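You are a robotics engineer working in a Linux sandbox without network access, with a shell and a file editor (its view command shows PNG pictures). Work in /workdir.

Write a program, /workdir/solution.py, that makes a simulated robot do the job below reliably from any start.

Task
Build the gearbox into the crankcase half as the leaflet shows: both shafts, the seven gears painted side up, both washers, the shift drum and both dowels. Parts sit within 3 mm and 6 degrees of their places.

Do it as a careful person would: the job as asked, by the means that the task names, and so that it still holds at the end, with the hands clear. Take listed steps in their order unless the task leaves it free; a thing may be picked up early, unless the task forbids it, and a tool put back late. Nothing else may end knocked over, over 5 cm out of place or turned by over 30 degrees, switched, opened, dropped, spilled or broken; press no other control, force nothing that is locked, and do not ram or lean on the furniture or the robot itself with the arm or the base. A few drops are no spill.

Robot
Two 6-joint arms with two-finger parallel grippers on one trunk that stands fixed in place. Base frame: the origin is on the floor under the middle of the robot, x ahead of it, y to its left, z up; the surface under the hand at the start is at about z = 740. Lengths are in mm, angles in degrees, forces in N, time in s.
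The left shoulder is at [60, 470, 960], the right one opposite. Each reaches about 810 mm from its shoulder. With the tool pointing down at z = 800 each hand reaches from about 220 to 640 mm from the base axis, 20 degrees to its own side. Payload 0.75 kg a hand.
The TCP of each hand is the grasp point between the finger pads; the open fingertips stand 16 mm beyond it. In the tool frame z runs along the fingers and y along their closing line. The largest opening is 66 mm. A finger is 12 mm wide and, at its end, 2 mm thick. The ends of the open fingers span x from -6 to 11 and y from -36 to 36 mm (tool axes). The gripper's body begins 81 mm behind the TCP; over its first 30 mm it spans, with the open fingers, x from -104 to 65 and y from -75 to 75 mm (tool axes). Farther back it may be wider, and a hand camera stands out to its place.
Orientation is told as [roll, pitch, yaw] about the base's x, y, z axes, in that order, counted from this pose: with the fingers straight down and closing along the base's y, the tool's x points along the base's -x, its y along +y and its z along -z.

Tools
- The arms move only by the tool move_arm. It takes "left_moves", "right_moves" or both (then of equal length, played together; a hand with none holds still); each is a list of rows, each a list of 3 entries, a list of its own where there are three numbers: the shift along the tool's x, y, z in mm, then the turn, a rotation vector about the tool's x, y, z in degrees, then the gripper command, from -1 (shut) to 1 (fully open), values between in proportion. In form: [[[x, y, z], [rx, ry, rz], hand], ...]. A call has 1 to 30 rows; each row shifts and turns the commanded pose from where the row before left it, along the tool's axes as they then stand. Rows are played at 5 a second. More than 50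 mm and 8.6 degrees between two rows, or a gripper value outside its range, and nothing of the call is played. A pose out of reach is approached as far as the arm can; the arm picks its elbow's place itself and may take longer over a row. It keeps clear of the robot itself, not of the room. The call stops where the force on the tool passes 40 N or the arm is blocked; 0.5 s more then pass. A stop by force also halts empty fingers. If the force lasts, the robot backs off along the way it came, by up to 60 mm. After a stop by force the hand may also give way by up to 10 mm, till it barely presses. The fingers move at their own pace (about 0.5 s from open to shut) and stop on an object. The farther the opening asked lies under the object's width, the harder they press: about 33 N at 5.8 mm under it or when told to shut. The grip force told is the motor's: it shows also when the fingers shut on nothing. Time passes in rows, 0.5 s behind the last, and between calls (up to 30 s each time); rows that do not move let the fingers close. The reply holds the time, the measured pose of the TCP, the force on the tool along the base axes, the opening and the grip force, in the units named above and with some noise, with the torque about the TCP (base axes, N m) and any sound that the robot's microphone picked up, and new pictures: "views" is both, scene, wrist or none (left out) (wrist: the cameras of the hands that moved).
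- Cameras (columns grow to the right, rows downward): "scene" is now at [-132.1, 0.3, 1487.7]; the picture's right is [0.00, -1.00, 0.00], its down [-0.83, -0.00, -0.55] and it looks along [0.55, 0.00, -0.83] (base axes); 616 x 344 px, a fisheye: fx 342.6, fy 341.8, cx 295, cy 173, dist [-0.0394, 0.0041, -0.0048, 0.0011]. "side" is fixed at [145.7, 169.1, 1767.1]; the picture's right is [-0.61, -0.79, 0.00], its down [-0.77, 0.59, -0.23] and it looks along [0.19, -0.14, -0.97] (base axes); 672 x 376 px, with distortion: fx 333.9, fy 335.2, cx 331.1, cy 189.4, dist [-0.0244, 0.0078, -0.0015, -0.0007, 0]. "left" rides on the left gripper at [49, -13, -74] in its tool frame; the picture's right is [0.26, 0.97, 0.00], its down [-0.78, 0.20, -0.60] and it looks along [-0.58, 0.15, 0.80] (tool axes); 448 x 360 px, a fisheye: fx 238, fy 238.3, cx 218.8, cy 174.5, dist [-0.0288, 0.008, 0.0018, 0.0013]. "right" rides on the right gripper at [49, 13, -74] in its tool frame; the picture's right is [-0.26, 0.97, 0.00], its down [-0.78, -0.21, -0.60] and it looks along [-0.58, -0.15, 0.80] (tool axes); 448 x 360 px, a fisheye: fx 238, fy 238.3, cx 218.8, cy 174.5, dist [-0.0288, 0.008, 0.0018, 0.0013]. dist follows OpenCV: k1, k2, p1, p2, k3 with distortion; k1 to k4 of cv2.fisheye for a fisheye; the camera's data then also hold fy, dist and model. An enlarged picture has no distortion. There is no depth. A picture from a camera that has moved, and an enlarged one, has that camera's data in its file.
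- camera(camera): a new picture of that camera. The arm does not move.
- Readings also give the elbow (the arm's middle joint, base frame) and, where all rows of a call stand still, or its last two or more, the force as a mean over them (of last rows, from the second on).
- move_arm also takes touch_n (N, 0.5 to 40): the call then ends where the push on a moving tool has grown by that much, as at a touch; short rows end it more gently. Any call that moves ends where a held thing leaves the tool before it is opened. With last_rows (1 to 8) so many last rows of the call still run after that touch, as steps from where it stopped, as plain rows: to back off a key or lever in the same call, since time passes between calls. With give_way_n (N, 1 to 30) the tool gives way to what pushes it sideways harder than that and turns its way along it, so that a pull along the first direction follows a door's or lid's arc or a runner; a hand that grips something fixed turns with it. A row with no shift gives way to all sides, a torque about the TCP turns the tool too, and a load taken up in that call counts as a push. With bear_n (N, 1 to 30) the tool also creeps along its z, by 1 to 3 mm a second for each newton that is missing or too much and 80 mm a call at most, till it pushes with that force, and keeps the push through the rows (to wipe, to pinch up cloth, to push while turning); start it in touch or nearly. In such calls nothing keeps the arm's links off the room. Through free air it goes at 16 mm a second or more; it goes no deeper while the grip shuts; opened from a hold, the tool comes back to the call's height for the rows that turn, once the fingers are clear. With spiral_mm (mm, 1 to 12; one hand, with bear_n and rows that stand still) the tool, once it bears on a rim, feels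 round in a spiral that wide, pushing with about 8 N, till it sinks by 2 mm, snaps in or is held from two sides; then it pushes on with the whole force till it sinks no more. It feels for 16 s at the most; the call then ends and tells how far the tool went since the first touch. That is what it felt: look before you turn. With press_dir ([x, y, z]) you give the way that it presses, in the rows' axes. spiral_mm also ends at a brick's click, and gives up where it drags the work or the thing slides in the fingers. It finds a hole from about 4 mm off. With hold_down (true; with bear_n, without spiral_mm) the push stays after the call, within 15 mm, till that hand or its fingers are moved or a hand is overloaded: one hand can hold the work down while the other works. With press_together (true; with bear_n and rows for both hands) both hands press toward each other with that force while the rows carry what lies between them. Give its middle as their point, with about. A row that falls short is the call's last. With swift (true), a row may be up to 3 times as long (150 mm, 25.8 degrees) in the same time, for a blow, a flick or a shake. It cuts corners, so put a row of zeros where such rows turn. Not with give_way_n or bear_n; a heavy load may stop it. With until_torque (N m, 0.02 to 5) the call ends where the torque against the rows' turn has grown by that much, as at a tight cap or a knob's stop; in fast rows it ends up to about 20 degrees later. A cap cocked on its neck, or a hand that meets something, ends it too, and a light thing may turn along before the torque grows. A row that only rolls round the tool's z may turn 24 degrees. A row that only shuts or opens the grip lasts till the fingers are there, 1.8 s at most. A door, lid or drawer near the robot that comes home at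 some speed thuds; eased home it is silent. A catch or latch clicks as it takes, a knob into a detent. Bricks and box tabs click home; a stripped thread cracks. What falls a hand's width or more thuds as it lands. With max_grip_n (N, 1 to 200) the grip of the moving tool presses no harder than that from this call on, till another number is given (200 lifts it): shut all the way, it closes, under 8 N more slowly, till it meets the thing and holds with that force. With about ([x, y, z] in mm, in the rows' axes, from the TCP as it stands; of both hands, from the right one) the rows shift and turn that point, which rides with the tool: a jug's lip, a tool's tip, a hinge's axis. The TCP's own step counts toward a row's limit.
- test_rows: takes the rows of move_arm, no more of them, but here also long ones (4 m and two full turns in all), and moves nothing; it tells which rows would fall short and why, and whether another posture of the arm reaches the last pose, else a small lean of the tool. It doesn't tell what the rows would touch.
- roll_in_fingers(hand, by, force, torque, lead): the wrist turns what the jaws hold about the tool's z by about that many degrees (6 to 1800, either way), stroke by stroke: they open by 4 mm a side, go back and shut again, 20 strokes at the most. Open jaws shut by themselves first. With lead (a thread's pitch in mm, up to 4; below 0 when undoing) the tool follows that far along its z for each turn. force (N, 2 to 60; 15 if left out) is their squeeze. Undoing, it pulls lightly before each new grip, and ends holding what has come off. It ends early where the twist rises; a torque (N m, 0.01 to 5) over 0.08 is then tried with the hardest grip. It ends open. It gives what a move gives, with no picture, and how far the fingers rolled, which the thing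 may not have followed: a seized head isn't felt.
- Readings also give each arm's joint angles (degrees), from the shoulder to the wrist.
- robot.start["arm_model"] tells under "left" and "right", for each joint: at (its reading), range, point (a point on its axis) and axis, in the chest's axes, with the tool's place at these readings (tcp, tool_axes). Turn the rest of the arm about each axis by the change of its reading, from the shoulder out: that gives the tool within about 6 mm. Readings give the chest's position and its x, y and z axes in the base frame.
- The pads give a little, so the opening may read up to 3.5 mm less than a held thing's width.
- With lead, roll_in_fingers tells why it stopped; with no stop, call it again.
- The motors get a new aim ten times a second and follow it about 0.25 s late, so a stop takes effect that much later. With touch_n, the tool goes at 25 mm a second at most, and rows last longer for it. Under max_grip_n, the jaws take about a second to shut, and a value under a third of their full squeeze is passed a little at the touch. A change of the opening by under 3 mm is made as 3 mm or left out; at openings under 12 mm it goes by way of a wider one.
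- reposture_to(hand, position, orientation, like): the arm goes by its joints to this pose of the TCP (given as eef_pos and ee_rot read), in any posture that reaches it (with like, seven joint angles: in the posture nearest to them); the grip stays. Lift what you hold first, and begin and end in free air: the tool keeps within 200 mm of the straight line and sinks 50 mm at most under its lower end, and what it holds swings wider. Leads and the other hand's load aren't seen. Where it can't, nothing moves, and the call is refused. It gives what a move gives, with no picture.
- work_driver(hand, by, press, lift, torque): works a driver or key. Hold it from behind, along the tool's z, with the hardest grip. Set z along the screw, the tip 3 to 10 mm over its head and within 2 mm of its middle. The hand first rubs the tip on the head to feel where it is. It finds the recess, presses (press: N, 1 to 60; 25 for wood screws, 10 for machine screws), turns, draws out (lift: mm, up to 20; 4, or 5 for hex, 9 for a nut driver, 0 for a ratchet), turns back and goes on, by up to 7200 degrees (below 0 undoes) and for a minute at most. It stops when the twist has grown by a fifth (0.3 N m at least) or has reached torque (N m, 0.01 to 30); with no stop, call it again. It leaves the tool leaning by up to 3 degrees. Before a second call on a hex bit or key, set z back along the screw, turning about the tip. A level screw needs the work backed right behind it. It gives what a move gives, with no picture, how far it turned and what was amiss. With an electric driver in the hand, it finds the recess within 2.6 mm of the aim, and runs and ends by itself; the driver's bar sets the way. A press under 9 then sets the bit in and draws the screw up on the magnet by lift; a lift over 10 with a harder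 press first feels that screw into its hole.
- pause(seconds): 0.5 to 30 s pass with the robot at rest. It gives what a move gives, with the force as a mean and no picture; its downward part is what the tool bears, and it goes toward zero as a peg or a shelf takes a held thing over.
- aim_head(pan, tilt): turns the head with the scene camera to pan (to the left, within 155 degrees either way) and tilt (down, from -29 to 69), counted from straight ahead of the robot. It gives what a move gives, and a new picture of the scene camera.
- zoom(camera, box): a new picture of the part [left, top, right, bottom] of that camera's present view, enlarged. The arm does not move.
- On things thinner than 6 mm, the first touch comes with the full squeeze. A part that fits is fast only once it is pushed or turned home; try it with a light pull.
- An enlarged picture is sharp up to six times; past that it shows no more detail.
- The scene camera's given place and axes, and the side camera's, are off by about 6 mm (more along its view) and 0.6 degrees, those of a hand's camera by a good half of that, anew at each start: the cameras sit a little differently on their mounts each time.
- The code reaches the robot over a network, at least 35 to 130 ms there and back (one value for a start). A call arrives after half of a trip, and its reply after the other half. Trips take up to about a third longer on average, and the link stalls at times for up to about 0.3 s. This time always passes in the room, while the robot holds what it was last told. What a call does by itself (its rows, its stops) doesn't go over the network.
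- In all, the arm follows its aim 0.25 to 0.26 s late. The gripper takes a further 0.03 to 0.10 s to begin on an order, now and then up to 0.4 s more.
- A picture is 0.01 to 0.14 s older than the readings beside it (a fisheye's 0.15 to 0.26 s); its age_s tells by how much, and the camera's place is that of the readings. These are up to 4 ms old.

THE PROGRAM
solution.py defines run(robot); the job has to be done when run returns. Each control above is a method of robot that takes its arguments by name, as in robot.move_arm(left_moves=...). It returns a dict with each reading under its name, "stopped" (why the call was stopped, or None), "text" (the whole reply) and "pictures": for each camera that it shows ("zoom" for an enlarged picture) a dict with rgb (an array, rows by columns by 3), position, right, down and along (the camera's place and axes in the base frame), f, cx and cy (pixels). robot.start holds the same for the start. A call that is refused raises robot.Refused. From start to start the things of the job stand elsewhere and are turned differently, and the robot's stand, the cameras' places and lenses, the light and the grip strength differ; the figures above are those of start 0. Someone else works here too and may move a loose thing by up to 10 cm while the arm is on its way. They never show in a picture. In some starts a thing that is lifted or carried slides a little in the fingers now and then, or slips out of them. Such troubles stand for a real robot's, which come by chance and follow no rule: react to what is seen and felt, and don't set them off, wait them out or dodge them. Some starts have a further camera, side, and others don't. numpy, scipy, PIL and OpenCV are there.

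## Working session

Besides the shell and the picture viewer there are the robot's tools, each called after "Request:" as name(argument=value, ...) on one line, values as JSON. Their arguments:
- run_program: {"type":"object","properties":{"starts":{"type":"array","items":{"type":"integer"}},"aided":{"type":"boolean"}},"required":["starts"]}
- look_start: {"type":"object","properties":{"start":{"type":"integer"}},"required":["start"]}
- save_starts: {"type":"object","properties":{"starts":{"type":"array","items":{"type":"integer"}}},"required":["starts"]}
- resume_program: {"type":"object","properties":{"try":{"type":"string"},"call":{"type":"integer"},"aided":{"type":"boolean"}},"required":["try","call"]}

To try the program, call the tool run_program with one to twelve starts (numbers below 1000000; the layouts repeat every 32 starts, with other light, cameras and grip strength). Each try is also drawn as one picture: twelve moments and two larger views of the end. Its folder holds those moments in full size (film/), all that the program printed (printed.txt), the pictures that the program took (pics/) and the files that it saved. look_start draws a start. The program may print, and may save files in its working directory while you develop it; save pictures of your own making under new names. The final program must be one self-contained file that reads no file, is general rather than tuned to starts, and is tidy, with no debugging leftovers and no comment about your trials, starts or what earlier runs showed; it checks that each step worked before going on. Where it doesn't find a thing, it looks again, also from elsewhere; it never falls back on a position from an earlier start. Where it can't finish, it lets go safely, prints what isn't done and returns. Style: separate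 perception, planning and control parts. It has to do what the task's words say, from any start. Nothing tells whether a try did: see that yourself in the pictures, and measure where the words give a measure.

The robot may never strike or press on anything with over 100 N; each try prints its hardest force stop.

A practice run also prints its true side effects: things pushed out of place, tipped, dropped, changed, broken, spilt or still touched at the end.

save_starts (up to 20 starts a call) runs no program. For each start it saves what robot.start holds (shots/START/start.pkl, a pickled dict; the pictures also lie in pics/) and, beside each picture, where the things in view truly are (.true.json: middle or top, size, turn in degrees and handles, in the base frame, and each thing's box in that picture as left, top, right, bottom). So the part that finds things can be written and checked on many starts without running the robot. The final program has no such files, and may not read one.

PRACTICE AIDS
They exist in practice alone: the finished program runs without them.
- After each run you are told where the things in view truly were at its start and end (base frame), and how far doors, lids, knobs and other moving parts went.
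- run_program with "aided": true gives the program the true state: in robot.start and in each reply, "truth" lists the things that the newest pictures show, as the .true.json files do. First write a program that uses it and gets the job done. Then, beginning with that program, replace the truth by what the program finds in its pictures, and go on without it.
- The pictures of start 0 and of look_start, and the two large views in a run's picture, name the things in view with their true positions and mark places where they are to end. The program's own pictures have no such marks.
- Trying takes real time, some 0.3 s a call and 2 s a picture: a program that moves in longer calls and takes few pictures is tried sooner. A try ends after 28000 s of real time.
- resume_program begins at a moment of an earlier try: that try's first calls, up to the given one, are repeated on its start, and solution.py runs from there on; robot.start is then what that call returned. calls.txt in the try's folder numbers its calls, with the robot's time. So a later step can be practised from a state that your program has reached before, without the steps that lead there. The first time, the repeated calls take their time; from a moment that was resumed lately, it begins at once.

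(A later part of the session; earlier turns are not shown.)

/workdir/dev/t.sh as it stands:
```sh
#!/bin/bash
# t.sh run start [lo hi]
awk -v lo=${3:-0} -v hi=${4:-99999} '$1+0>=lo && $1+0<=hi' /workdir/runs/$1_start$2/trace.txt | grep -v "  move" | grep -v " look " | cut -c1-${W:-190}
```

```bash
cd /workdir && cat src/22_parts.py
```

```text
@dataclass(frozen=True)
class Colour:
    """A range of hues (degrees), of saturations (per cent) and of brightness (0 to 255)."""
    hue: tuple = (0, 360)
    saturation: tuple = (0, 100)
    brightness: tuple = (0, 1000)

    def shows(self, hsv):
        hue, saturation, brightness = np.moveaxis(hsv, -1, 0)
        return (((hue - self.hue[0]) % 360 <= self.hue[1] - self.hue[0])
                & (saturation * 100 >= self.saturation[0]) & (saturation * 100 <= self.saturation[1])
                & (brightness >= self.brightness[0]) & (brightness <= self.brightness[1]))


WHITE = Colour(saturation=(0, 18), brightness=(160, 1000))
STEEL = (Colour(saturation=(0, 10)), Colour((-20, 70), (0, 33)))
DARK_STEEL = (Colour(saturation=(0, 12), brightness=(0, 135)), Colour((-20, 70), (0, 33), (0, 135)))
STEEL_WEIGHT = 7.0e-5  # N a cubic mm


@dataclass(frozen=True)
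class Grip:
    """A place to pinch a part: the height on it, its width there, and how bad the place is.

    For a thin rim, the fingertips are first set down on what lies at the height `ledge`, or go past it.
    gaps are the openings to try on the way there, on each side. With one finger in the bore,
    the part's axis lies at `offset` along the closing line."""
    height: float
    width: float
    cost: float = 0.0
    ledge: float = None
    gaps: tuple = (7, 3.5)
    offset: float = 0.0

    @property
    def fits_in(self):
        """Whether a part that is held like this can be put in its place."""
        return (self.ledge or 0) <= 0 and not self.offset


class Shape:
    """A turned part. In its own frame z runs along the axis, up from the end that goes in first.

    profile: (z, outer radius) pairs. rings: (z, radius, contrast outwards, side) of the circles
    that show on it, where side is 1 or -1 if only the half towards or away from the eye is sharp.
    flanks: (z from, z to, radius, contrast) of the stretches whose outline shows.
    marks: (z, radius) of circles on it that have one of its colours.
    details: (pixels a mm, rings), the finer rings that show in their stead from that scale on.
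    texture: edges, such as those of teeth, that tell what it is but not just where it is.
    band: (z, radius, colour) of a painted ring that tells one end from the other.
    aspects: (elevation, shape) pairs; the part looks like that shape to an eye under that elevation."""

    def __init__(self, profile, bore, rings, flanks, grips, marks, colours, details=(np.inf, ()), texture=None,
                 band=None, aspects=()):
        self.texture, self.band, self.aspects = texture, band, aspects
        self.heights, self.radii = np.array(profile, float).T
        self.detail_scale, self.details = details
        self.bore, self.rings, self.flanks, self.grips, self.colours = bore, rings, flanks, grips, colours
        self.marks = np.vstack([circle(12) * radius + UP * z for z, radius in marks])
        self.length, self.radius = self.heights[-1], self.radii.max()
        self.middle = UP * self.length / 2
        self.slender = bool(self.length > 2 * self.radius)
        self.skin = self.surface(1.0)
        self.hull = self.surface(4.0)
        radii = np.interp(np.arange(0.25, self.length, 0.5), self.heights, self.radii)
        self.weight = np.pi * (radii**2 - bore**2).sum() * 0.5 * STEEL_WEIGHT

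    def surface(self, spacing):
        outline = [(0, 0), *zip(self.heights, self.radii), (self.length, 0)]
        points = []
        for a, b in zip(outline, outline[1:]):
            for z, radius in np.linspace(a, b, int(math.dist(a, b) / spacing) + 2):
                points.append(circle(int(2 * np.pi * radius / spacing) + 1) * radius + UP * z)
        return np.vstack(points)

    def contains(self, points, margin):
        z, radius = points[..., 2], np.hypot(points[..., 0], points[..., 1])
        return ((z > -margin) & (z < self.length + margin) & (radius > self.bore - margin)
                & (radius < np.interp(z, self.heights, self.radii) + margin))

    def hides(self, points, eye, margin):
        """Which points this part keeps from the eye; all in the part's own frame."""
        rays, size = unit(eye - points), math.hypot(self.radius, self.length / 2) + 2
        nearest = ((self.middle - points) * rays).sum(1)
        close = norm(points + rays * nearest[:, None] - self.middle, axis=1) < size
        steps = nearest[close, None] + np.arange(-size, size, 0.8)
        inside = self.contains(points[close, None] + rays[close, None] * steps[..., None], margin)
        close[close] = (inside & (steps > 0.5)).any(1)
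        return close

    def aspect(self, eye):
        """The part as it looks from this place in its own frame."""
        elevation = 90 - angle_between(eye - self.middle, UP)
        return next((shape for limit, shape in self.aspects if elevation < limit), self)

    def edges(self, eye, scale=0.0):
        """The edges that show from this place in the part's own frame."""
        if self.aspect(eye) is not self:
            return self.aspect(eye).edges(eye, scale)
        towards, distance = unit(eye * [1, 1, 0] + [1e-9, 0, 0]), max(math.hypot(*eye[:2]), 1e-6)
        pieces = []
        for z, radius, contrast, side in self.rings if scale < self.detail_scale else self.details:
            ring = Edges.ring((0, 0, z), radius, contrast, int(24 + 1.5 * radius))
            facing = unit((eye - ring.points) * [1, 1, 0])
            pieces.append(ring[side * (ring.across * facing).sum(1) > -0.1])
        for low, high, radius, contrast in self.flanks:
            if distance > 1.5 * radius:
                for sign in (1, -1):
                    out = about_z(sign * math.acos(radius / distance) / RAD) @ towards
                    pieces.append(Edges.line(out * radius + UP * low, out * radius + UP * high, out,
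                                             contrast, int((high - low) / 2) + 2))
        return self.showing(Edges.join(pieces), eye)

    def showing(self, edges, eye):
        end_on = np.abs((edges.tangents * unit(eye - edges.points)).sum(1)) > 0.93
        return edges[~end_on & ~self.hides(edges.points, eye, -0.35)]

    def features(self, eye, scale=0.0):
        """The edges and the texture that show from this place."""
        edges, texture = self.edges(eye, scale), self.aspect(eye).texture
        if texture:
            facing = np.abs((texture.across * unit(eye - texture.points)).sum(1)) < 0.75
            edges = Edges.join([edges, self.showing(texture[facing], eye)])
        return edges

    def marks_seen(self, eye):
        return self.marks[~self.hides(self.marks, eye, -0.35)]

    def band_seen(self, eye):
        points = circle(24) * self.band[1] + UP * self.band[0]
        return points[~self.hides(points, eye, -0.35)]

    def end_for_end(self, pose):
        return pose @ Pose(UP * self.length, about_y(180))

    def halo(self, eye):
        """Points a little outside the outline that the part has from this place."""
        edges = self.edges(eye)
        points = edges.points + edges.across * 2.5
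        if self.texture and not self.slender:
            points = circle(24) * (self.radius + 2.5) + self.middle
        return points[~self.hides(points + unit(points - eye) * 200, eye, 1.0)]


def gear(diameter, paint, colour):
    """paint is the hub's red, green and blue; the white gear's hub has no painted ring round it."""
    tips, paint = diameter / 2, np.array(paint, float)
    profile = [(0, tips), (11.9, tips), (12, 11.6), (14.5, 11.6), (15, 11.1)]
    hub = [(14.5, 11.6, ANY_CONTRAST, -1), (12, 11.6, ANY_CONTRAST, 1)]
    if colour is WHITE:
        rings = [(15, 8.78, BRIGHTER, 1), (15, 11.6, -BRIGHTER, 0), (12, 8.78, BRIGHTER, -1)]
        details = [*hub, (15, 11.1, ANY_CONTRAST, 1), (15, 9.3, ANY_CONTRAST, -1), (14.5, 8.78, BRIGHTER, 1)]
    else:
        tinge = unit(paint - paint.mean())
        rings = [(14.7, 8.9, (unit(paint), tinge), 1), (12, 14.6, -tinge, 0), (12, 8.78, (unit(paint), tinge), -1)]
        details = rings + hub + [(12, tips - 3.4, ANY_CONTRAST, 0)] * (tips > 20.7)
    grips = [Grip(8, diameter), Grip(12, diameter, 2.0)] + [Grip(13, 23.2, 3.0, 12, (3,))] * (tips > 16)
    out = circle(int(diameter))
    rows = [(0, tips - 1.5, out), (11.9, tips - 1.5, out), (6, tips, np.tile(UP, (len(out), 1)))]
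    teeth = Edges.join([Edges(out * radius + UP * z, tangents, np.cross(UP, out), ANY_CONTRAST)
                        for z, radius, tangents in rows])
    back = Shape(profile, 8.78, [(0, 8.78, ANY_CONTRAST, 0), (14.5, 8.78, ANY_CONTRAST, -1)], [], grips,
                 [(0, 9.8), (0, tips - 3.7), (6, tips)], STEEL, texture=teeth)
    faces = [(0, tips - 1, ANY_CONTRAST, 0), (11.9, tips - 1, ANY_CONTRAST, 0), (14.7, 11.4, ANY_CONTRAST, 0)]
    edge_on = Shape(profile, 8.78, faces, [(1, 11, tips - 0.4, ANY_CONTRAST), (12, 15, 11.6, ANY_CONTRAST)], grips,
                    [(3, tips), (9, tips)], STEEL, texture=teeth, band=(13.5, 11.6, colour))
    return Shape(profile, 8.78, rings, [], grips, [(15, 10.2)], (colour,), (5.0, details), teeth,
                 aspects=[(-13, back), (13, edge_on)])


def washer():
    """From afar its bore looks a little wider than it is. Where it mirrors the light, it looks white."""
    def outline(outer, inner, top, brass):
        brass = np.array(brass)
        return [(0.2, outer, -brass, 1), (top, outer, -brass, -1), (top, inner, brass, 1), (0.2, inner, brass, -1)]

    rings = outline(13.65, 9.15, 1.9, [(0.57, 0.42, -0.71), (0.25, 0.22, 0.12)])
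    details = outline(13.72, 8.95, 1.8, [(0.46, 0.31, -0.83), (0.36, 0.3, 0.05)])
    grips = [Grip(1, 27.3, 0.0, 0), Grip(1, 27.3, 1.5, -4), *(Grip(1, 6.0, 5.0, 0, (5,), at) for at in (10.7, -10.7))]
    colours = (Colour((36, 70), (8, 70)), Colour(saturation=(0, 25), brightness=(160, 1000)))
    return Shape([(0, 13.7), (2, 13.7)], 9.0, rings, [], grips, [(2, 11.4)], colours, (5.0, details))


def dowel():
    """From the side it shows as a bar with lengthwise shading."""
    profile, flanks = [(0, 4.5), (0.5, 4.95), (19.5, 4.95), (20, 4.5)], [(1, 19, 4.95, ANY_CONTRAST)]
    grips = [Grip(17, 9.9), Grip(20.5, 9.9, 2.0)]
    shading = Edges.join([Edges.line(out * 4.95, out * 4.95 + UP * 20, np.cross(UP, out), ANY_CONTRAST, 5)
                          for out in circle(16)])
    side = Shape(profile, 3.95, [(0.2, 4.8, ANY_CONTRAST, 0), (19.8, 4.8, ANY_CONTRAST, 0)], flanks, grips,
                 [(16, 4.95), (10, 4.95), (4, 4.95)], STEEL, texture=shading)
    rings = [(20, 3.95, BRIGHTER, 0), (20, 4.95, BLUER_OR_DARKER, 0), (0.5, 4.95, ANY_CONTRAST, 1)]
    details = [(20, 3.95, ANY_CONTRAST, 0), (20, 4.45, ANY_CONTRAST, 0), (19.45, 4.95, ANY_CONTRAST, 1),
               (0.55, 4.95, ANY_CONTRAST, 1)]
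    return Shape(profile, 3.95, rings, flanks, grips, [(20, 4.2)], STEEL, (5.0, details), aspects=[(27, side)])


def shaft(profile, rings, flanks, grips, marks, band):
    """From the side, the whole length of it has to be of steel, and its painted band has to show."""
    heights = np.arange(4, profile[-1][0], 9)
    whole = list(zip(heights, np.interp(heights, *np.transpose(profile))))
    side = Shape(profile, 0, [(z, radius, ANY_CONTRAST, 1) for z, radius, *_ in rings], flanks, grips, whole, STEEL,
                 band=band)
    return Shape(profile, 0, rings, flanks, grips, marks, STEEL, aspects=[(25, side)])


def drum():
    """From the side its two unequal spigots count double, for they tell one end from the other."""
    profile = [(0, 5), (1, 6), (13.9, 6), (14, 16.5), (15, 17.5), (73, 17.5), (74, 16.5), (74.1, 9), (90, 9), (91, 8)]
    rings = [(91, 8.3, ANY_CONTRAST, 0), (73.5, 17.2, ANY_CONTRAST, 0), (14.5, 17.3, ANY_CONTRAST, 1)]
    details = [(91, 7.95, ANY_CONTRAST, 0), (90, 8.95, ANY_CONTRAST, 0), (74, 16.45, ANY_CONTRAST, 0),
               (73, 17.45, ANY_CONTRAST, 0), (74.1, 9, ANY_CONTRAST, 1), (15, 17.45, BLUER_OR_BRIGHTER, 1)]
    flanks = [(16, 72, 17.45, BLUER_OR_BRIGHTER), (76, 89, 8.95, ANY_CONTRAST), (1, 13, 6, BLUER_OR_BRIGHTER)]
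    grips = [Grip(57, 35), Grip(44, 35, 0.2), Grip(82, 18, 4.0)]
    marks = [(20, 17.5), (36, 17.5), (52, 17.5), (68, 17.5), (74.1, 13), (84, 9), (91, 5)]
    ends = [(z, radius, ANY_CONTRAST, 1) for z, radius in [(0.5, 5.6), (14.5, 17.2), (73.5, 17.2), (90.5, 8.6)]]
    side = Shape(profile, 0, ends, flanks + flanks[1:], grips, marks + [(6, 6), (79, 9)], DARK_STEEL)
    return Shape(profile, 0, rings, flanks, grips, marks, DARK_STEEL, (2.8, details), aspects=[(25, side)])


BLUER_OR_BRIGHTER = unit(np.array([(-0.6, 0.1, 0.9), (1, 1, 1)]))
BLUER_OR_DARKER = unit(np.array([(-0.9, -0.2, 0.6), (-1, -0.9, -0.7)]))
GEARS = {"red": gear(56, (190, 40, 30), Colour((-15, 13), (38, 100))),
         "yellow": gear(49, (215, 185, 30), Colour((41, 70), (48, 100))),
         "green": gear(42, (35, 135, 50), Colour((95, 160), (28, 100))),
         "blue": gear(36, (45, 100, 205), Colour((205, 235), (44, 100), (110, 1000))),
         "white": gear(27, (200, 200, 200), WHITE),
         "orange": gear(34, (215, 115, 30), Colour((14, 40), (50, 100), (120, 1000))),
         "purple": gear(41, (120, 55, 160), Colour((255, 315), (25, 100)))}
MAIN_SHAFT = shaft(
    [(0, 6), (1.5, 7.5), (15.9, 7.5), (16, 12), (30, 12), (30.1, 10.3), (33, 10.3), (33.1, 8.5),
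     (87, 8.5), (89, 7.5), (116.5, 7.5), (118, 6)],
    [(118, 5.95, ANY_CONTRAST, 1), (116.4, 7.55, ANY_CONTRAST, 0), (112, 7.6, BRIGHTER, 1),
     (100, 7.65, -BRIGHTER, 1), (1.5, 7.5, ANY_CONTRAST, 1)],
    [(36, 85, 8.45, ANY_CONTRAST), (91, 116, 7.6, ANY_CONTRAST), (2, 15, 7.5, ANY_CONTRAST)],
    [Grip(47, 17), Grip(62, 17, 0.2), Grip(78, 17, 0.4)],
    [(118, 3), (106, 7.5), (94, 7.5)], (106, 7.6, Colour(saturation=(0, 20), brightness=(130, 1000))))
COUNTERSHAFT = shaft(
    [(0, 6), (1.5, 7.5), (15.9, 7.5), (16, 12.5), (18, 12.5), (18.1, 8.5), (87, 8.5), (89, 7.5),
     (100.5, 7.5), (102, 6)],
    [(102, 5.95, ANY_CONTRAST, 1), (100.4, 7.55, ANY_CONTRAST, -1), (99.5, 7.6, -BRIGHTER, 1),
     (92, 7.65, BRIGHTER, 1), (18, 12.3, ANY_CONTRAST, 0), (1.5, 7.5, ANY_CONTRAST, 1)],
    [(21, 85, 8.45, ANY_CONTRAST), (91, 99, 7.6, ANY_CONTRAST), (2, 15, 7.5, ANY_CONTRAST)],
    [Grip(45, 17), Grip(60, 17, 0.2), Grip(76, 17, 0.4)],
    [(102, 3), (96, 7.5), (18, 10.5)], (96, 7.6, Colour(brightness=(0, 62))))
WASHER = washer()
DOWEL = dowel()
DRUM = drum()


@dataclass
class Seat:
    """Where a part rests. On its way down it meets the seat with its origin at the height `mouth`.

    Gears and washers go over the part `carrier`."""
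    pose: Pose
    mouth: float
    carrier: object = None

    @property
    def depth(self):
        return self.mouth - self.pose.p[2]

    def holds(self, pose):
        return norm(pose.p - self.pose.p) < 3 and angle_between(pose.axis, self.pose.axis) < 5


class Part:
    """A part of the gearbox, where it belongs and where it was last seen."""

    def __init__(self, name, shape, place, height, mouth, carrier=None):
        self.name, self.shape = name, shape
        self.seat = Seat(Pose((*place, height)), mouth, carrier)
        self.pose = self.last_seen = None
        self.fitted = False

    @property
    def middle(self):
        return self.pose.apply(self.shape.middle)

    def hides(self, points, eye):
        if self.pose is None:
            return np.zeros(len(points), bool)
        return self.shape.hides(self.pose.local(points), self.pose.local(eye), 1.0)

    def is_over(self, shape, pose):
        """Whether it is in the way of a part that goes straight up from this pose, or down into it."""
        hull = self.pose.local(pose.apply(shape.hull))
        return any(self.shape.contains(hull + self.pose.R[2] * rise, -1.5).any() for rise in range(6, 40, 6))


def gearbox():
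    """All parts in the order of the leaflet."""
    foot = BEARING_Z - 15.6
    main = Part("main shaft", MAIN_SHAFT, MAIN_BEARING, foot, BEARING_Z)
    counter = Part("countershaft", COUNTERSHAFT, COUNTER_BEARING, foot, BEARING_Z)

    def threaded(name, shape, shaft, height):
        return Part(name, shape, shaft.seat.pose.p[:2], foot + height, foot + shaft.shape.length, shaft)

    stacks = [(counter, 18.1, ("red", "yellow", "green", "blue")), (main, 33.2, ("white", "orange", "purple"))]
    return [main, counter,
            *(threaded(f"{colour} gear", GEARS[colour], shaft, lowest + 15.25 * k)
              for shaft, lowest, colours in stacks for k, colour in enumerate(colours)),
            threaded("main shaft's washer", WASHER, main, 79),
            threaded("countershaft's washer", WASHER, counter, 79),
            Part("shift drum", DRUM, DRUM_BEARING, BEARING_Z - 14, BEARING_Z),
            Part("left dowel", DOWEL, DOWEL_BOSSES[0], RIM_Z - 8, RIM_Z),
            Part("right dowel", DOWEL, DOWEL_BOSSES[1], RIM_Z - 8, RIM_Z)]


OPEN = 66.0
FINGERTIP = 16.3
PINCH = np.array([2.5, 0.0, 11.0])


class Block:
    """A convex piece of the gripper between two rectangles, each (z, x from, x to, y from, y to)."""

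    def __init__(self, near, far, spacing):
        near, far = np.array(near, float), np.array(far, float)
        corners = [(x, y, r[0]) for r in (near, far) for x in r[1:3] for y in r[3:5]]
        self.planes = np.unique(ConvexHull(corners).equations.round(6), axis=0)
        points, layers = [], np.linspace(near, far, int(abs(far[0] - near[0]) / spacing) + 2)
        for k, (z, *sides) in enumerate(layers):
            xs, ys = (np.linspace(a, b, int((b - a) / spacing) + 2) for a, b in (sides[:2], sides[2:]))
            layer = grid(xs, ys, [z])
            rim = np.isin(layer[:, 0], sides[:2]) | np.isin(layer[:, 1], sides[2:])
            points.append(layer[rim | (k == 0)])
        self.points = np.vstack(points)

    def hides(self, points, eye, margin):
        start = points @ self.planes[:, :3].T + self.planes[:, 3] - margin
        end = self.planes[:, :3] @ eye + self.planes[:, 3] - margin
        crossing = start / (start - end + 1e-12)
        enter = np.where(start > 0, np.where(end > 0, 2, crossing), 0).max(1)
        leave = np.where((start <= 0) & (end > 0), crossing, 1).min(1)
        return enter < leave


FINGER = [Block((FINGERTIP, -3.3, 8.3, 0.6, 2.2), (-5, -11, 12.5, 1.8, 11.3), 2.0),
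          Block((-5, -11, 12.5, 1.8, 11.3), (-42, -27, 21, 4, 27), 4.0),
          Block((-44, -29, 28, 4, 30), (-81, -29, 28, 4, 32), 8.0)]
HOUSING = [Block((-81, -32, 32, -75, 75), (-115, -32, 32, -75, 75), 9.0),
           Block((-72, 35, 65, -28, 28), (-111, 30, 65, -28, 28), 9.0),
           Block((-85, -104, -55, -25, 25), (-140, -104, -30, -25, 25), 9.0),
           Block((-115, -40, 40, -40, 40), (-230, -40, 40, -40, 40), 14.0)]
FINGER_POINTS = np.vstack([block.points for block in FINGER])
HOUSING_POINTS = np.vstack([block.points for block in HOUSING])


@lru_cache(200)
def gripper_points(width, closing_to=OPEN):
    """Points all over the gripper at this opening, and on its fingertips as they close (tool frame)."""
    finger = np.vstack([FINGER_POINTS + [0, width / 2, 0],
                        *(FINGER[0].points[::2] + [0, y, 0] for y in np.arange(closing_to / 2, width / 2, 2.5))])
    return np.vstack([finger, finger * [1, -1, 1], HOUSING_POINTS])


@dataclass
class Fingers:
    """The fingers, as something that stands in the camera's way."""
    tool: Pose
    width: float

    def hides(self, points, eye):
        hidden = np.zeros(len(points), bool)
        for sign in (1, -1):
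            local, seen_from = (self.tool.local(p) * [1, sign, 1] - [0, self.width / 2, 0] for p in (points, eye))
            for block in FINGER:
                hidden |= block.hides(local, seen_from, 0.0)
        return hidden
```

```bash
cd /workdir && cat src/34_finder.py src/50_control.py
```

```text
@dataclass(eq=False)
class Sighting:
    """A pose in which a view seems to show a part. The merit runs from 0 to 1."""
    pose: Pose
    merit: float


def leanings(tilts, step=30):
    """Turns of a part whose axis leans by each of these angles, in directions all round."""
    return [about_z(way) @ about_y(tilt) for tilt in tilts for way in range(0, 360 if tilt % 180 else 1, step)]


UPRIGHT = leanings([0])


def resting_turns(shape, tumbled):
    """Groups of the turns in which a part is looked for. One that may have tumbled can lie any way."""
    if shape is DOWEL:
        return [UPRIGHT] + [leanings([90], 15)[:12]] * tumbled
    if shape.slender:
        usual = [UPRIGHT, leanings([90], 15), leanings([18], 40)]
        if not tumbled:
            return usual if shape is DRUM else []
        return usual + [leanings([40, 60, 75], 20), leanings([105, 120], 20)]
    slight = [UPRIGHT, leanings([17, 30], 40)]
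    if not tumbled:
        return slight if shape is WASHER else [UPRIGHT]
    turned_over = [leanings([180]), leanings([90, 110, 130], 24), leanings([150, 165], 40)]
    return slight + [leanings([50, 70], 24)] + ([leanings([90], 20)] if shape is WASHER else turned_over)


def lowered(relief, shape, R, places):
    """Where a part with this turn comes to rest when its middle is lowered over these places.

    Also tells whether it would stay so: one that leans must be propped up beyond its middle."""
    hull = (shape.hull - shape.middle) @ R.T
    hull = hull[np.argsort(hull[:, 2])]
    underside = hull[np.unique(np.round(hull[:, :2] / 5) @ [1, 1000], return_index=True)[1]]
    points = places[:, None] * [1, 1, 0] + underside
    heights = (relief.height(points, -2) - underside[:, 2]).max(1)
    steady = np.ones(len(places), bool)
    if 0.3 < abs(R[2, 2]) < 0.99:
        beyond = underside[:, :2] @ underside[0, :2] < 0
        steady = (relief.height(points[:, beyond], 3) - underside[beyond, 2]).max(1) > heights - 2.5
    return places * [1, 1, 0] + UP * heights[:, None] - R @ shape.middle, steady


def resting(relief, shape, R, places):
    """The origins of a part with this turn, over those of these places where it would stay so."""
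    origins, steady = lowered(relief, shape, R, places)
    return origins[steady]


def sunk_by(relief, shape, pose):
    """How far a part with this pose is under its place of rest."""
    return lowered(relief, shape, pose.R, pose.apply(shape.middle)[None])[0][0, 2] - pose.p[2]


def mirrored(view, shape, pose):
    """The other pose, if there is one, that looks much the same: a washer's lean mirrored in the line of sight."""
    middle = pose.apply(shape.middle)
    R = turn(unit(view.pose.p - middle) * 180) @ pose.R
    return [Pose(middle - R @ shape.middle, R)] if shape is WASHER and pose.axis[2] < 0.99 else []


def settled(relief, shape, pose):
    """A part that is on its side takes the tilt at which its middle is lowest. Others stay as they are."""
    if not lies(shape, pose):
        return pose
    level, middle = unit(np.cross(UP, pose.axis)), pose.apply(shape.middle)
    turns = [turn(level * tilt) @ pose.R for tilt in np.arange(-10, 10.1, 0.5)]
    poses = [Pose(lowered(relief, shape, R, middle[None])[0][0], R) for R in turns]
    return min(poses, key=lambda pose: pose.apply(shape.middle)[2])


def wariness(pose):
    """How much it speaks against a part that its colour goes on round it; the crankcase is of steel too."""
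    return 0.3 if pose.p[2] > BOARD_Z + 15 else 0.7


def sweep(view, shape, R, origins, spacing):
    """Of origins near one another, those where the view may show a part with this turn, and how well it does."""
    if len(origins) == 0:
        return origins, np.zeros(0)
    middle = Pose(np.median(origins, 0), R)
    eye = middle.local(view.pose.p)
    side = shape.aspect(eye)

    def share(points):
        pixels = view.project(origins[:, None] + points @ R.T)
        return sample(view.tint(side.colours), pixels).sum(1) / max(len(points), 1)

    scores = share(side.marks_seen(eye))
    origins, scores = origins[scores > 0.4], scores[scores > 0.4]
    edges = shape.features(eye) if len(origins) else []
    if len(edges) < 3:
        return origins[:0], scores[:0]
    edges = edges[::max(1, len(edges) // 45)]
    normal = view.normals(edges.placed(middle))[1]
    blur = int(np.clip(round(view.scale(middle.p) * spacing * 0.5), 1, 5))
    agreement = view.agreement(view.project(origins[:, None] + edges.points @ R.T), normal, edges.contrast, blur)
    return origins, (scores - wariness(middle) * share(shape.halo(eye))) * all_round(agreement, normal)


def all_round(values, normal):
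    """The mean of these values of edge points, made less if the edges that face some way fall behind."""
    weights = np.maximum(normal @ circle(6)[:, :2].T, 0) ** 4
    weights = weights[:, weights.sum(0) > 1]
    return 0.65 * values.mean(-1) + 0.35 * (values @ (weights / weights.sum(0))).min(-1, initial=1)


def best_poses(view, shape, trials, spacing):
    """The few poses in which the view most likely shows the part. A trial is a turn with origins to sweep."""
    scores, poses = [], []
    for R, origins in trials:
        origins, score = sweep(view, shape, R, origins, spacing)
        for k in distinct_best(score, origins, 6, 2):
            scores.append(score[k])
            poses.append(Pose(origins[k], R))
    ends = np.array([[*pose.p, *pose.along(max(shape.length, 20))] for pose in poses])
    chosen = distinct_best(scores, ends, 7, 3) + distinct_best(scores, ends, max(20, shape.length * 0.8), 3)
    return [poses[k] for k in dict.fromkeys(chosen)]


def candidates(view, relief, shape, turns, places, spacing):
    """The few poses in which the view most likely shows the part, resting over one of these places."""
    side = shape.aspect(turns[0][2] * 1000)
    height = (side.marks @ turns[0][2]).mean() - (shape.hull @ turns[0][2]).min()
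    spots = places * [1, 1, 0] + UP * (relief.height(places, -2) + height)[:, None]
    spots = spots[view.framed(spots)]
    if len(spots) == 0:
        return []
    window = int(2.4 * norm(side.marks[:, :2], axis=1).max() * view.scale(spots.mean(0))) + 1
    filled = sample(cv2.blur(view.tint(side.colours), (window, window)), view.project(spots))
    spots = spots[filled > (0.15 if shape.bore else 0.45)]
    spots = spots[view.sees(spots + UP * shape.length / 5)]
    cell_of = np.floor(spots[:, :2] / 50) @ [1, 1000]
    cells = [spots[cell_of == cell] for cell in np.unique(cell_of)]
    return best_poses(view, shape, [(R, resting(relief, shape, R, cell)) for cell in cells for R in turns], spacing)


def sharpened(view, relief, shape, pose):
    """The best pose near this one, for a part that lies or leans."""
    places = pose.apply(shape.middle) + grid(range(-5, 6), range(-5, 6), [0])
    level, best = unit(np.cross(UP, pose.axis)), (0, pose)
    if shape.slender and abs(pose.axis[2]) < 0.2:
        changes = grid([-6, -3, 0, 3, 6], [0])
    else:
        changes = grid(np.array([-8, 0, 8]) / norm(pose.axis[:2]) ** 0.5, [-5, 0, 5])
    for yaw, tilt in changes:
        R = about_z(yaw) @ turn(level * tilt) @ pose.R
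        origins, scores = sweep(view, shape, R, resting(relief, shape, R, places), 1)
        if scores.max(initial=0) > best[0]:
            best = (scores.max(), Pose(origins[scores.argmax()], R))
    return best[1]


def fit_resting(view, relief, shape, pose):
    """Fits the part to the view, keeping it on what it rests on. Also tells how far the view would have it off that."""
    lean = 0.3 if abs(pose.axis[2]) > 0.999 else 1.5 if shape.length > 50 else 6
    if lean > 1 and shape is not WASHER:
        pose = settled(relief, shape, sharpened(view, relief, shape, settled(relief, shape, pose)))
    lift, lean = (0.2, 0.3) if lies(shape, pose) else (1, lean)
    for reaches in ((5, 4, 3), (2, 1.5, 1.5)):
        prior = part_prior(pose, pose.apply(shape.middle), np.eye(3), (5, 5, lift), (lean, lean, 6))
        fit = fit_part([view], shape, pose, prior, reaches)
        ray, sink = fit.pose.apply(shape.middle) - view.pose.p, np.clip(sunk_by(relief, shape, fit.pose), -4, 4)
        pose = fit.pose.shifted(ray * sink / ray[2])
    return replace(fit, pose=pose), abs(sink)


def measure_closely(view, relief, shape, pose):
    """Fits the part to a close view. Of two poses that look alike, the true one rests on the ground."""
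    fits = [measure_resting([view], shape, guess, 1.5) for guess in (pose, *mirrored(view, shape, pose))]
    return max(fits, key=lambda fit: fit.share - 0.04 * min(6, abs(sunk_by(relief, shape, fit.pose))))


def likeness(view, shape, pose):
    """From 0 to 1, how much of the part's edges and colour the view shows in this pose."""
    def share(points, colours, unseen=0.0):
        points = pose.apply(points)
        tints = sample(view.tint(colours), view.project(points[view.sees(points)]))
        return (tints.sum() + unseen) / (len(tints) + 0.1)

    eye = pose.local(view.pose.p)
    side, whole = shape.aspect(eye), shape.features(eye, view.scale(pose.p)).placed(pose)
    edges = whole[view.sees(whole.points)]
    if len(edges) < 3:
        return 0.0
    pixels, normal = view.normals(edges)
    coarseness = max(1, view.scale(pose.p) / 2.5)
    near = pixels + normal * (np.array([-0.7, 0, 0.7]) * coarseness)[:, None, None]
    agreement = view.agreement(near, normal, edges.contrast, min(2, round(coarseness))).max(0)
    shown = all_round(np.clip((agreement - 0.1) / 0.25, 0, 1), normal) * len(edges)
    colour = share(side.marks_seen(eye), side.colours, 0.04) - wariness(pose) * share(shape.halo(eye), side.colours)
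    painted = share(side.band_seen(eye), side.band[2:], 0.05) if side.band else 1.0
    return (shown / (0.3 * len(edges) + 0.7 * len(whole) + 10) * np.clip(colour / 0.7, 0, 1)
            * min(1, 0.4 + painted))


def merit(view, shape, fit):
    """From 0 to 1, how sure it is that the view shows the part as it was fitted."""
    return math.sqrt(fit.share * likeness(view, shape, fit.pose))


def handicap(shape, pose):
    """What is taken off the merit of a pose in which a part seldom comes to rest, or is easily seen amiss.

    The bearings look like a gear's back or like dowels, and the white gear's back looks like its front."""
    height, upness = pose.apply(shape.hull)[:, 2].min() - MAT_Z, pose.axis[2]
    doubt = 0.03 * (abs(upness) < 0.999) + height / 1000
    if shape is WASHER:
        return min(doubt, 0.08)
    if not shape.slender and abs(upness) < 0.55:
        doubt += height / 250
    if not shape.slender and upness < -0.2:
        on_bearing = norm(pose.p[:2] - [MAIN_BEARING, COUNTER_BEARING, DRUM_BEARING], axis=1).min() < 7
        doubt += 0.2 if shape is GEARS["white"] or on_bearing else 0.05
    if shape is DOWEL and norm(pose.apply(shape.middle)[:2] - BIG_BEARING) < 30:
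        doubt += 0.2
    return doubt


def sightings(view, relief, shape, turns, places, spacing):
    """Where the view seems to show a part with one of these turns, resting over one of these places."""
    poses = candidates(view, relief, shape, turns, places, spacing)
    poses += [shape.end_for_end(pose) for pose in poses[:2] if abs(pose.axis[2]) < 0.1 and shape is not DOWEL]
    fits = [fit_resting(view, relief, shape, pose) for pose in poses]
    poses = [pose for fit, _ in fits if fit.share > 0.5 for pose in mirrored(view, shape, fit.pose)]
    fits += [fit_resting(view, relief, shape, pose) for pose in poses]
    return [Sighting(fit.pose, merit(view, shape, fit) - handicap(shape, fit.pose) - 0.02 * gap * (shape is WASHER))
            for fit, gap in fits if len(resting(relief, shape, fit.pose.R, fit.pose.apply(shape.middle)[None]))]


def hanging(view, shape, seat):
    """Where the view seems to show a ring that hangs aslant on the shaft above this seat."""
    middles = seat.pose.p + grid([-2, 0, 2], [-2, 0, 2], np.arange(4, seat.depth + shape.length / 2 + 2, 1.5))
    poses = best_poses(view, shape, [(R, middles - R @ shape.middle) for R in leanings([14, 30])], 2)
    fits = [measure_resting([view], shape, pose, 1) for pose in poses[:3]]
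    return [Sighting(fit.pose, merit(view, shape, fit)) for fit in fits
            if norm((fit.pose.apply(shape.middle) - seat.pose.p)[:2]) < 6 and fit.pose.p[2] > seat.pose.p[2] + 3]


def free_holes(relief, shape):
    return [hole for hole in RACK_HOLES.get(shape, []) if relief.height(hole.pose.p, 6) <= RACK_Z + 0.1]


def open_seats(parts, shape):
    """The seats in the crankcase that a part of this shape may have fallen into, and the shafts it may be on."""
    seats = {}
    for part in parts:
        carrier = part.seat.carrier
        if not part.fitted and (carrier.fitted and shape.bore > 8 if carrier else part.shape is shape):
            seats.setdefault(carrier or part, part.seat)
    return list(seats.values())


def ground_for(shape, parts):
    """What a part of this shape can rest on. A washer fits under the body of a drum that stands on the mat."""
    def overhangs(part):
        return part.shape is DRUM and part.pose is not None and part.pose.p[2] < MAT_Z + 3 and part.pose.axis[2] > 0.99

    return RESTING_GROUND.with_parts([part for part in parts if not (shape is WASHER and overhangs(part))])


def search(views, parts, shape, wanted, tumbled):
    """Sightings of parts of this shape in views that are all from one place, the best first.

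    The known parts are left out. wanted(places) tells which places to try. Most parts are
    looked for upright only, unless they may have tumbled. A washer can lie on the fitted gears."""
    spacing = 1.0 if shape is DOWEL else 3.0 if shape.length > 50 else 2.0
    relief, eye = ground_for(shape, parts), views[0].pose.p
    places = grid(np.arange(*MAT[:2], spacing), np.arange(*MAT[2:], spacing), [0])
    bare = ground_for(shape, [part for part in parts if shape is WASHER and part.fitted and part.seat.carrier])
    places = places[wanted(places) & (relief.height(places, 2) == bare.height(places, 2))]
    found = []
    for view in views:
        def shown(seats):
            return [seat for seat in seats if wanted(seat.pose.p) and view.framed(seat.pose.apply(shape.middle))]

        for hole in shown(free_holes(relief, shape)):
            found.append(Sighting(hole.pose, merit(view, shape, measure_resting([view], shape, hole.pose, 3))))
        for seat in shown(open_seats(parts, shape) * tumbled):
            fit = measure_seated([view], shape, seat)
            if shape is not WASHER or fit.pose.p[2] < seat.pose.p[2] + 4:
                found.append(Sighting(fit.pose, merit(view, shape, fit) + 0.1 * bool(seat.carrier)))
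            found += hanging(view, shape, seat) if seat.carrier else []
        for turns in resting_turns(shape, tumbled):
            found += sightings(view, relief, shape, turns, places, spacing)
        view.forget()
    best = []
    for sighting in sorted(found, key=lambda sighting: -sighting.merit):
        ray = sighting.pose.apply(shape.middle) - eye
        if all(norm(np.cross(ray, unit(other.pose.apply(shape.middle) - eye))) > shape.radius * 1.3 for other in best):
            trace("    sighting", round(sighting.merit, 2), sighting.pose.p, sighting.pose.axis) if sighting.merit > 0.3 else None
            best.append(sighting)
    return best


def least_merit(shape):
    """What a sighting of this shape needs to be believed."""
    return {WASHER: 0.58, DOWEL: 0.48, DRUM: 0.42, MAIN_SHAFT: 0.45, GEARS["white"]: 0.66}.get(shape, 0.55)


def find_leaflet(view):
    """The middle of the leaflet's foot, with x across the foot and away from the robot."""
    left, right = np.array([(0, LEAFLET_WIDTH / 2, 3), (0, -LEAFLET_WIDTH / 2, 3)])
    sides = [Edges.line(end, end + LEAFLET_SLOPE * 0.7, unit(end), -BRIGHTER, 12) for end in (left, right)]
    edges = Edges.join([Edges.line(left, right, -unit(LEAFLET_SLOPE), -BRIGHTER, 30), *sides])
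    places = grid(np.arange(70, 330, 5), np.arange(-200, 200, 5), [MAT_Z])
    best = (-1, None)
    for yaw in range(-24, 25, 2):
        turned = edges.placed(Pose(R=about_z(yaw)))
        normal = view.normals(turned.placed(Pose(places.mean(0))))[1]
        scores = view.agreement(view.project(places[:, None] + turned.points), normal, edges.contrast, 1).mean(1)
        if scores.max() > best[0]:
            best = (scores.max(), Pose(places[scores.argmax()], about_z(yaw)))

    def outline(_, pose):
        placed = edges.placed(pose)
        return placed[view.sees(placed.points)]

    return align([view], outline, best[1], stiffness(10, 10, 0.01, 0.001, 0.001, 3), (2, 1.5))
# ======================================================================================
# Control
# ======================================================================================

ALL_JOINTS, SHOULDER_ALONE = np.ones(6), np.eye(6)[1]


class Trouble(Exception):
    """A step did not work out. It uses up this many of a part's tries."""
    tries = 1


class Halted(Trouble):
    """The robot ended a move before its last row."""


class Lost(Trouble):
    """The part is not where it should be."""


class Misheld(Trouble):
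    """The part cannot be fitted as it sits in the fingers."""


class Vanished(Trouble):
    """A search of the whole bench did not turn the part up."""
    tries = 4


class Arm:
    """One arm. It brings the true tool where it is wanted, though the joints are soft and stick.

    A joint rests at its command less a lead: its sag, its friction against the way it moves,
    and a bias, which is measured in free air."""
    SAG = np.array([0, 0.122, 0.063, 0.367, 0.278, 0])
    FRICTION = np.array([0.14, 0.42, 0.24, 0.12, 0.15, 0.16])
    FRICTION_BY_LOAD = np.array([0, 0.05, 0, 0, 0, 0])

    def __init__(self, robot, hand):
        self.robot, self.hand = robot, hand
        self.take(robot.start)
        self.command, self.bias, self.side = self.q, np.zeros(6), np.zeros(6)
        self.opening = OPEN
        self.held_width, self.payload = None, 0.0
        self.balance = np.ones(3)
        self.stated_mount = self.reading.inverse() @ stated_pose(robot.start["pictures"][hand])
        self.model = ArmModel(hand, Pose(), self.stated_mount)

    def take(self, reply):
        R = Rotation.from_euler("xyz", reply[self.hand + "_ee_rot"], degrees=True).as_matrix()
        self.reading = Pose(reply[self.hand + "_eef_pos"], R @ FINGERS_DOWN)
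        self.q = inverse(self.hand, self.reading)
        self.angles = list(reply[self.hand + "_joint angles"])
        self.width = reply[self.hand + "_width"]
        self.force = np.array(reply[self.hand + "_wrist_force"])

    @property
    def tool(self):
        return self.model.tool(self.q)

    def lead(self, q, side):
        load, levers = gravity_loads(self.hand, q)
        burden = self.payload * levers * 1000 * RAD / JOINT_STIFFNESS
        return self.bias - self.SAG * load - burden + side * (self.FRICTION + self.FRICTION_BY_LOAD * np.abs(load))

    def anchor(self):
        """Makes the present pose the commanded one, for where the robot has chosen its own."""
        self.take(self.robot.pause(seconds=0.5))
        turn_angles = Rotation.from_matrix(self.reading.R @ FINGERS_DOWN).as_euler("xyz", degrees=True)
        self.command, self.side, self.bias = self.q, np.zeros(6), np.zeros(6)
        try:
            self.take(self.robot.reposture_to(hand=self.hand, position=self.reading.p.tolist(),
                                              orientation=turn_angles.tolist(), like=self.angles))
        except self.robot.Refused:
            pass

    def play_rows(self, steps, **options):
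        grip = float(np.clip(2 * self.opening / OPEN - 1, -1, 1))
        rows = [[step.p.tolist(), turn_vector(step.R).tolist(), grip] for step in steps]
        try:
            reply = self.robot.move_arm(**{self.hand + "_moves": rows}, **options)
        except self.robot.Refused as refusal:
            self.anchor()
            raise Halted(f"a move was refused ({refusal})") from refusal
        self.take(reply)
        return reply

    def check_hold(self):
        if self.held_width is None:
            return
        if self.width < 0.6:
            self.held_width, self.payload = None, 0.0
            raise Lost("it left the fingers")
        if self.width < self.held_width - 5:
            self.held_width = self.width
            raise Misheld("it has shifted in the fingers")

    def send(self, commands, **options):
        """Commands these postures, one row each."""
        for first in range(0, len(commands), 30):
            batch = commands[first:first + 30]
            poses = [forward(self.hand, q)[0] for q in [self.command] + batch]
            reply = self.play_rows([a.inverse() @ b for a, b in zip(poses, poses[1:])], **options)
            self.command = batch[-1]
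            if reply["stopped"] or "out of reach" in reply["text"]:
                self.anchor()
                self.check_hold()
                raise Halted(reply["stopped"] or "a pose was out of reach")
            self.check_hold()

    def rows_between(self, start, end, pace):
        """Postures from one to another that lie near enough together to be rows."""
        count = 1
        while True:
            postures = np.linspace(start, end, count + 1)
            poses = [forward(self.hand, q)[0] for q in postures]
            steps = np.array([a.change_to(b) for a, b in zip(poses, poses[1:])])
            excess = max(norm(steps[:, :3], axis=1).max() / pace, norm(steps[:, 3:], axis=1).max() / 8)
            if excess <= 1:
                return list(postures[1:])
            count = max(count + 1, int(count * excess))

    def follow(self, postures, pace=40.0, still=0, push=None):
        """Goes through these postures. Without a push on the commands it is taken to be in free air."""
        commands, before = [self.command], self.q
        extra = np.zeros(6) if push is None else push
        if np.abs(postures[-1] - self.q).max() > 15:
            self.bias *= 0.3
        for q in postures:
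            side = np.clip((q - before) / 0.04, -1, 1)
            if abs(side[1] - self.side[1]) > 0.7 and abs(side[1]) == 1:
                commands += self.rows_between(commands[-1], before + self.lead(before, side) + extra, 40)
            commands += self.rows_between(commands[-1], q + self.lead(q, side) + extra, pace)
            before, self.side = q, side
        self.send(commands[1:] + commands[-1:] * still)
        if push is None:
            self.bias += 0.55 * np.abs(self.side) * np.clip(before - self.q, -1, 1)

    def correction(self, aim, point, height_matters, leeway, trifle=0.0):
        """The joints' change that brings a point of the tool to where the aim has it.

        A turn within the leeway is left. The shoulder sticks most, so it is not raised by a
        trifle; the other joints make up for it."""
        tool = self.tool
        miss = np.concatenate([aim.apply(point) - tool.apply(point), turn_vector(aim.R @ tool.R.T)])
        miss[3:] *= np.clip(1 - leeway / (norm(miss[3:]) + 1e-6), 0, 1)
        weights = np.array([10, 10, height_matters, 2.5, 2.5, 1.0])
        J = self.model.jacobian(self.q, tool.apply(point)) * weights[:, None]
        damping = np.full(6, 0.3)
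        move = np.linalg.solve(J.T @ J + np.diag(damping), J.T @ (miss * weights))
        if -trifle < move[1] < trifle / 3:
            damping[1] = 1e6
            move = np.linalg.solve(J.T @ J + np.diag(damping), J.T @ (miss * weights))
        return move

    def miss(self, aim, point):
        return aim.apply(point) - self.tool.apply(point)

    def settle(self, aim, point, sideways, height, rounds=5, slant=UP):
        """Brings a point of the tool to where the aim has it, or near there on a slanting line, in free air."""
        for _ in range(rounds):
            left = self.miss(aim, point)[2]
            goal = aim.shifted(-slant * left) if abs(left) < height else aim
            if norm(self.miss(goal, point)) < sideways and angle_between(aim.axis, self.tool.axis) < 1.0:
                break
            self.follow([self.q + self.correction(goal, point, 1.5 / height, 0.4, 0.4)], pace=25)

    def slide(self, aim, point, step, force, near=0.7, play=0.0, joints=ALL_JOINTS):
        """Takes a point of the tool up or down till it is near the aim, a step at a time.

        A sideways miss within the play is left, so that a hole or a shaft can guide the part.
        It gives up where it is stuck and pushes with this force. Returns the height that is left."""
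        way, push, stuck = np.sign(self.miss(aim, point)[2]), 0.0, 0
        for _ in range(60):
            miss = self.miss(aim, point)
            left, pressure = way * miss[2], -way * (self.force[2] + self.payload)
            if left < near or (stuck > 1 and pressure > force) or pressure > force + 8 or stuck > 7:
                break
            rise = self.model.jacobian(self.q, self.tool.apply(point))[2] * joints
            yielding = (rise**2 / JOINT_STIFFNESS).sum()
            stride = min(left, step, yielding * (4 if pressure > force - 2 else 16))
            excused = miss * [1, 1, 0] * min(1, play / (norm(miss[:2]) + 1e-6))
            move = self.correction(aim.raised(-way * (left - stride)).shifted(-excused), point, 6, 1.2)
            if not joints.all():
                move = way * stride * rise / (rise @ rise)
            self.follow([self.q + move], 8, push=way * push * rise / JOINT_STIFFNESS)
            lag = stride - (left - way * self.miss(aim, point)[2])
            stuck = stuck + 1 if lag > 0.6 * stride else 0
            push = max(-1.0, push + 0.6 * lag / yielding + 0.8 * (stuck > 1))
        return way * self.miss(aim, point)[2]

    def enter(self, mouth, point, tolerance):
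        """Takes a point of the tool down through where the pose `mouth` has it. Tells whether it got through.

        Joints that move together stick and start unevenly. So the shoulder alone makes the last
        stretch, in one stride, on an arc that is laid through the mouth beforehand."""
        arc = self.model.jacobian(self.q, mouth.apply(point))[:3, 1]
        slant = arc / arc[2]
        self.slide(mouth.shifted(slant * 4), point, 3, 8, 1.5)
        self.settle(mouth.shifted(slant * 4), point, tolerance, 2.5, 8, slant)
        trace("over mouth", self.miss(mouth, point) - (slant - UP) * self.miss(mouth, point)[2])
        return self.slide(mouth.raised(-5), point, 10, 9, 2.2, joints=SHOULDER_ALONE) < 2.5

    def feel_in(self, width, force):
        """Lets the robot bear down and feel round for a hole."""
        self.play_rows([Pose()], bear_n=force, spiral_mm=width, press_dir=(-UP @ self.tool.R).tolist())
        trace("felt", self.tool.p)
        self.anchor()
        trace("anchored", self.tool.p)
        self.check_hold()

    def ease(self):
        """Takes the push off."""
        self.follow([self.q], push=np.zeros(6))

    def go_straight(self, goal, pace=25.0):
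        postures = straight(self.model, self.tool, goal, 12)
        if postures is None:
            raise Trouble("the way is out of reach")
        self.follow(postures, pace)

    def rise(self, height):
        self.go_straight(lifted(self.model, self.tool, self.tool.p[2] + height) or self.tool)

    def grip(self, opening, force=200):
        self.opening, self.held_width, self.payload = opening, None, 0.0
        self.send([self.command] * 2, max_grip_n=force)

    def picture(self, box=None):
        """A view from the hand's camera, placed by the arm's model."""
        if box is None:
            picture = self.robot.camera(camera=self.hand)["pictures"][self.hand]
        else:
            picture = self.robot.zoom(camera=self.hand, box=box)["pictures"]["zoom"]
        self.reading = stated_pose(picture) @ self.stated_mount.inverse()
        self.q = inverse(self.hand, self.reading)
        return View(picture, self.model.camera(self.q), self.balance)
```

```bash
cd /workdir && W=175 dev/t.sh 032 219 490 790 | grep -v "sighting\|look \| over mouth" | head -70
```

```text
 494 inspected main shaft's washer [  0.    0.  866.1] 0.65 [ -2.93   1.19 877.42] [ 0.39 -0.04  0.92]
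 494 plan main shaft's washer left 1.4 1.0 lean 16 7 1 0.0 
 497 measure main shaft's washer 23 63 15 57 0.07 [ -0.38   6.61 875.82] [ 0.38 -0.1   0.92] moved [ 2.94  5.38 -0.68]
 499 TROUBLE main shaft's washer it is not where it was seen
 502 inspected main shaft's washer [  0.    0.  866.1] 0.15 [-11.45  -7.88 857.45] [ 0.93 -0.11  0.34]
 502 comb [-43.     0.   785.28] 493 225
 505 comb [ 44.37 -35.05 779.9 ] 139 99
 508 comb [ -8.22 -47.83 787.48] 67 46
 512 comb [ -4.67 -35.   790.25] 50 36
 518 inspected main shaft's washer [-62.97 -18.19 793.72] 0.39 [-64.25  -4.03 793.65] [-0.98  0.02 -0.19]
 530 inspected main shaft's washer [ 159.97 -153.52  750.63] 0.19 [ 166.5  -160.04  752.97] [ 0.92 -0.07  0.38]
 530 comb [101.56 -20.44 755.01] 435 90
 533 comb [-192.49 -320.51  752.  ] 330 59
 536 comb [-200.55   30.75  752.  ] 245 53
 539 comb [ 75.4  109.2  761.12] 165 50
 545 comb [-133.   -260.    752.74] 2539 225
 548 comb [-133.     30.    758.42] 2062 225
 554 inspected main shaft's washer [-65.45   6.03 793.73] 0.54 [-58.3   -0.09 793.04] [ 0.92 -0.01 -0.38]
 554 comb [-13.   210.   753.76] 1658 225
 557 comb [ 57.   -70.   775.12] 1228 225
 560 comb [168.47 213.8  752.  ] 858 184
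 566 inspected main shaft's washer [241.22 293.89 753.29] 0.0 [241.22 293.89 753.29] [-0.01  0.95  0.32]
 566 comb [  98.4  -230.58  759.91] 658 171
 569 comb [ 82.93  99.65 767.54] 446 113
 572 comb [-184.2   218.98  752.  ] 328 108
 575 TROUBLE main shaft's washer there is no way to take it
 575 comb [-93.  -20.  770.2] 489 225
 578 comb [ 19.5    5.19 792.96] 145 104
 581 comb [-12.53 -47.44 790.62] 57 43
 584 comb [ -3.   -32.73 791.36] 47 33
 599 inspected main shaft's washer [ 159.98 -153.57  750.63] 0.13 [ 164.73 -163.76  753.61] [-0.98  0.01 -0.21]
 602 inspected main shaft's washer [172.92 -10.7  751.1 ] 0.41 [168.28 -17.9  753.65] [ 0.98 -0.04  0.19]
 602 comb [101.56 -20.44 755.01] 435 90
 606 comb [-192.49 -320.51  752.  ] 335 59
 609 comb [-200.55   30.75  752.  ] 264 53
 616 inspected main shaft's washer [-214.47  140.22  753.73] 0.03 [-209.62  148.73  753.22] [-0.92  0.18  0.34]
 616 comb [ 75.27 107.69 761.13] 176 52
 623 comb [-133.   -260.    752.74] 2539 225
 626 comb [-133.    -40.    759.18] 2119 225
 629 comb [-133.    190.    752.34] 1743 225
 632 comb [ 47.    60.   781.71] 1308 225
 638 inspected main shaft's washer [ 46.56  73.63 793.73] 0.2 [ 29.72  76.74 796.06] [ 0.24 -0.88  0.4 ]
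 638 comb [  67.   -150.    765.85] 839 225
 641 comb [176.87 235.36 752.  ] 414 151
 645 comb [ 24.69 -44.   784.88] 241 65
 648 comb [ 20.4  -36.38 783.85] 219 47
 651 TROUBLE main shaft's washer there is no way to take it
 651 comb [110.66 -10.16 761.85] 248 186
 654 comb [ 80.33 -81.67 765.  ] 6 6
 657 comb [ 82.  -75.  761.5] 2 2
 672 inspected main shaft's washer [169.64  71.43 750.63] 0.43 [170.92  68.68 752.5 ] [ 0.88 -0.04  0.48]
 675 inspected main shaft's washer [ 159.97 -153.59  750.63] 0.38 [ 165.58 -177.07  753.29] [-0.95  0.04 -0.32]
 675 comb [101.56 -20.44 755.01] 435 90
 679 comb [-192.49 -320.51  752.  ] 305 59
 683 comb [-200.55   30.75  752.  ] 245 53
 686 comb [-203.2 -121.6  752. ] 179 50
 689 comb [-133.   -260.    752.74] 2539 225
 692 comb [-133.    -20.    759.37] 2160 225
 695 comb [-133.    190.    752.34] 1676 225
 698 comb [ 77.     0.   773.71] 1225 225
 704 inspected main shaft's washer [ 34.17  97.12 793.16] 0.17 [ 45.36 108.52 809.66] [0.64 0.66 0.39]
 704 comb [158.3  231.14 752.  ] 798 193
 707 comb [  95.96 -213.19  758.99] 568 182
 710 comb [ 11.9  -53.33 790.46] 268 51
 713 comb [ -74.63 -296.98  753.88] 220 43
 719 TROUBLE main shaft's washer there is no way to take it
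 719 comb [112.3   60.76 760.24] 266 185
 725 comb [186.2 178.  752. ] 30 25
 728 comb [ 59.    52.   796.44] 5 5
 743 inspected main shaft's washer [ 159.98 -153.61  750.63] 0.12 [ 165.52 -137.89  753.22] [0.87 0.36 0.34]
```

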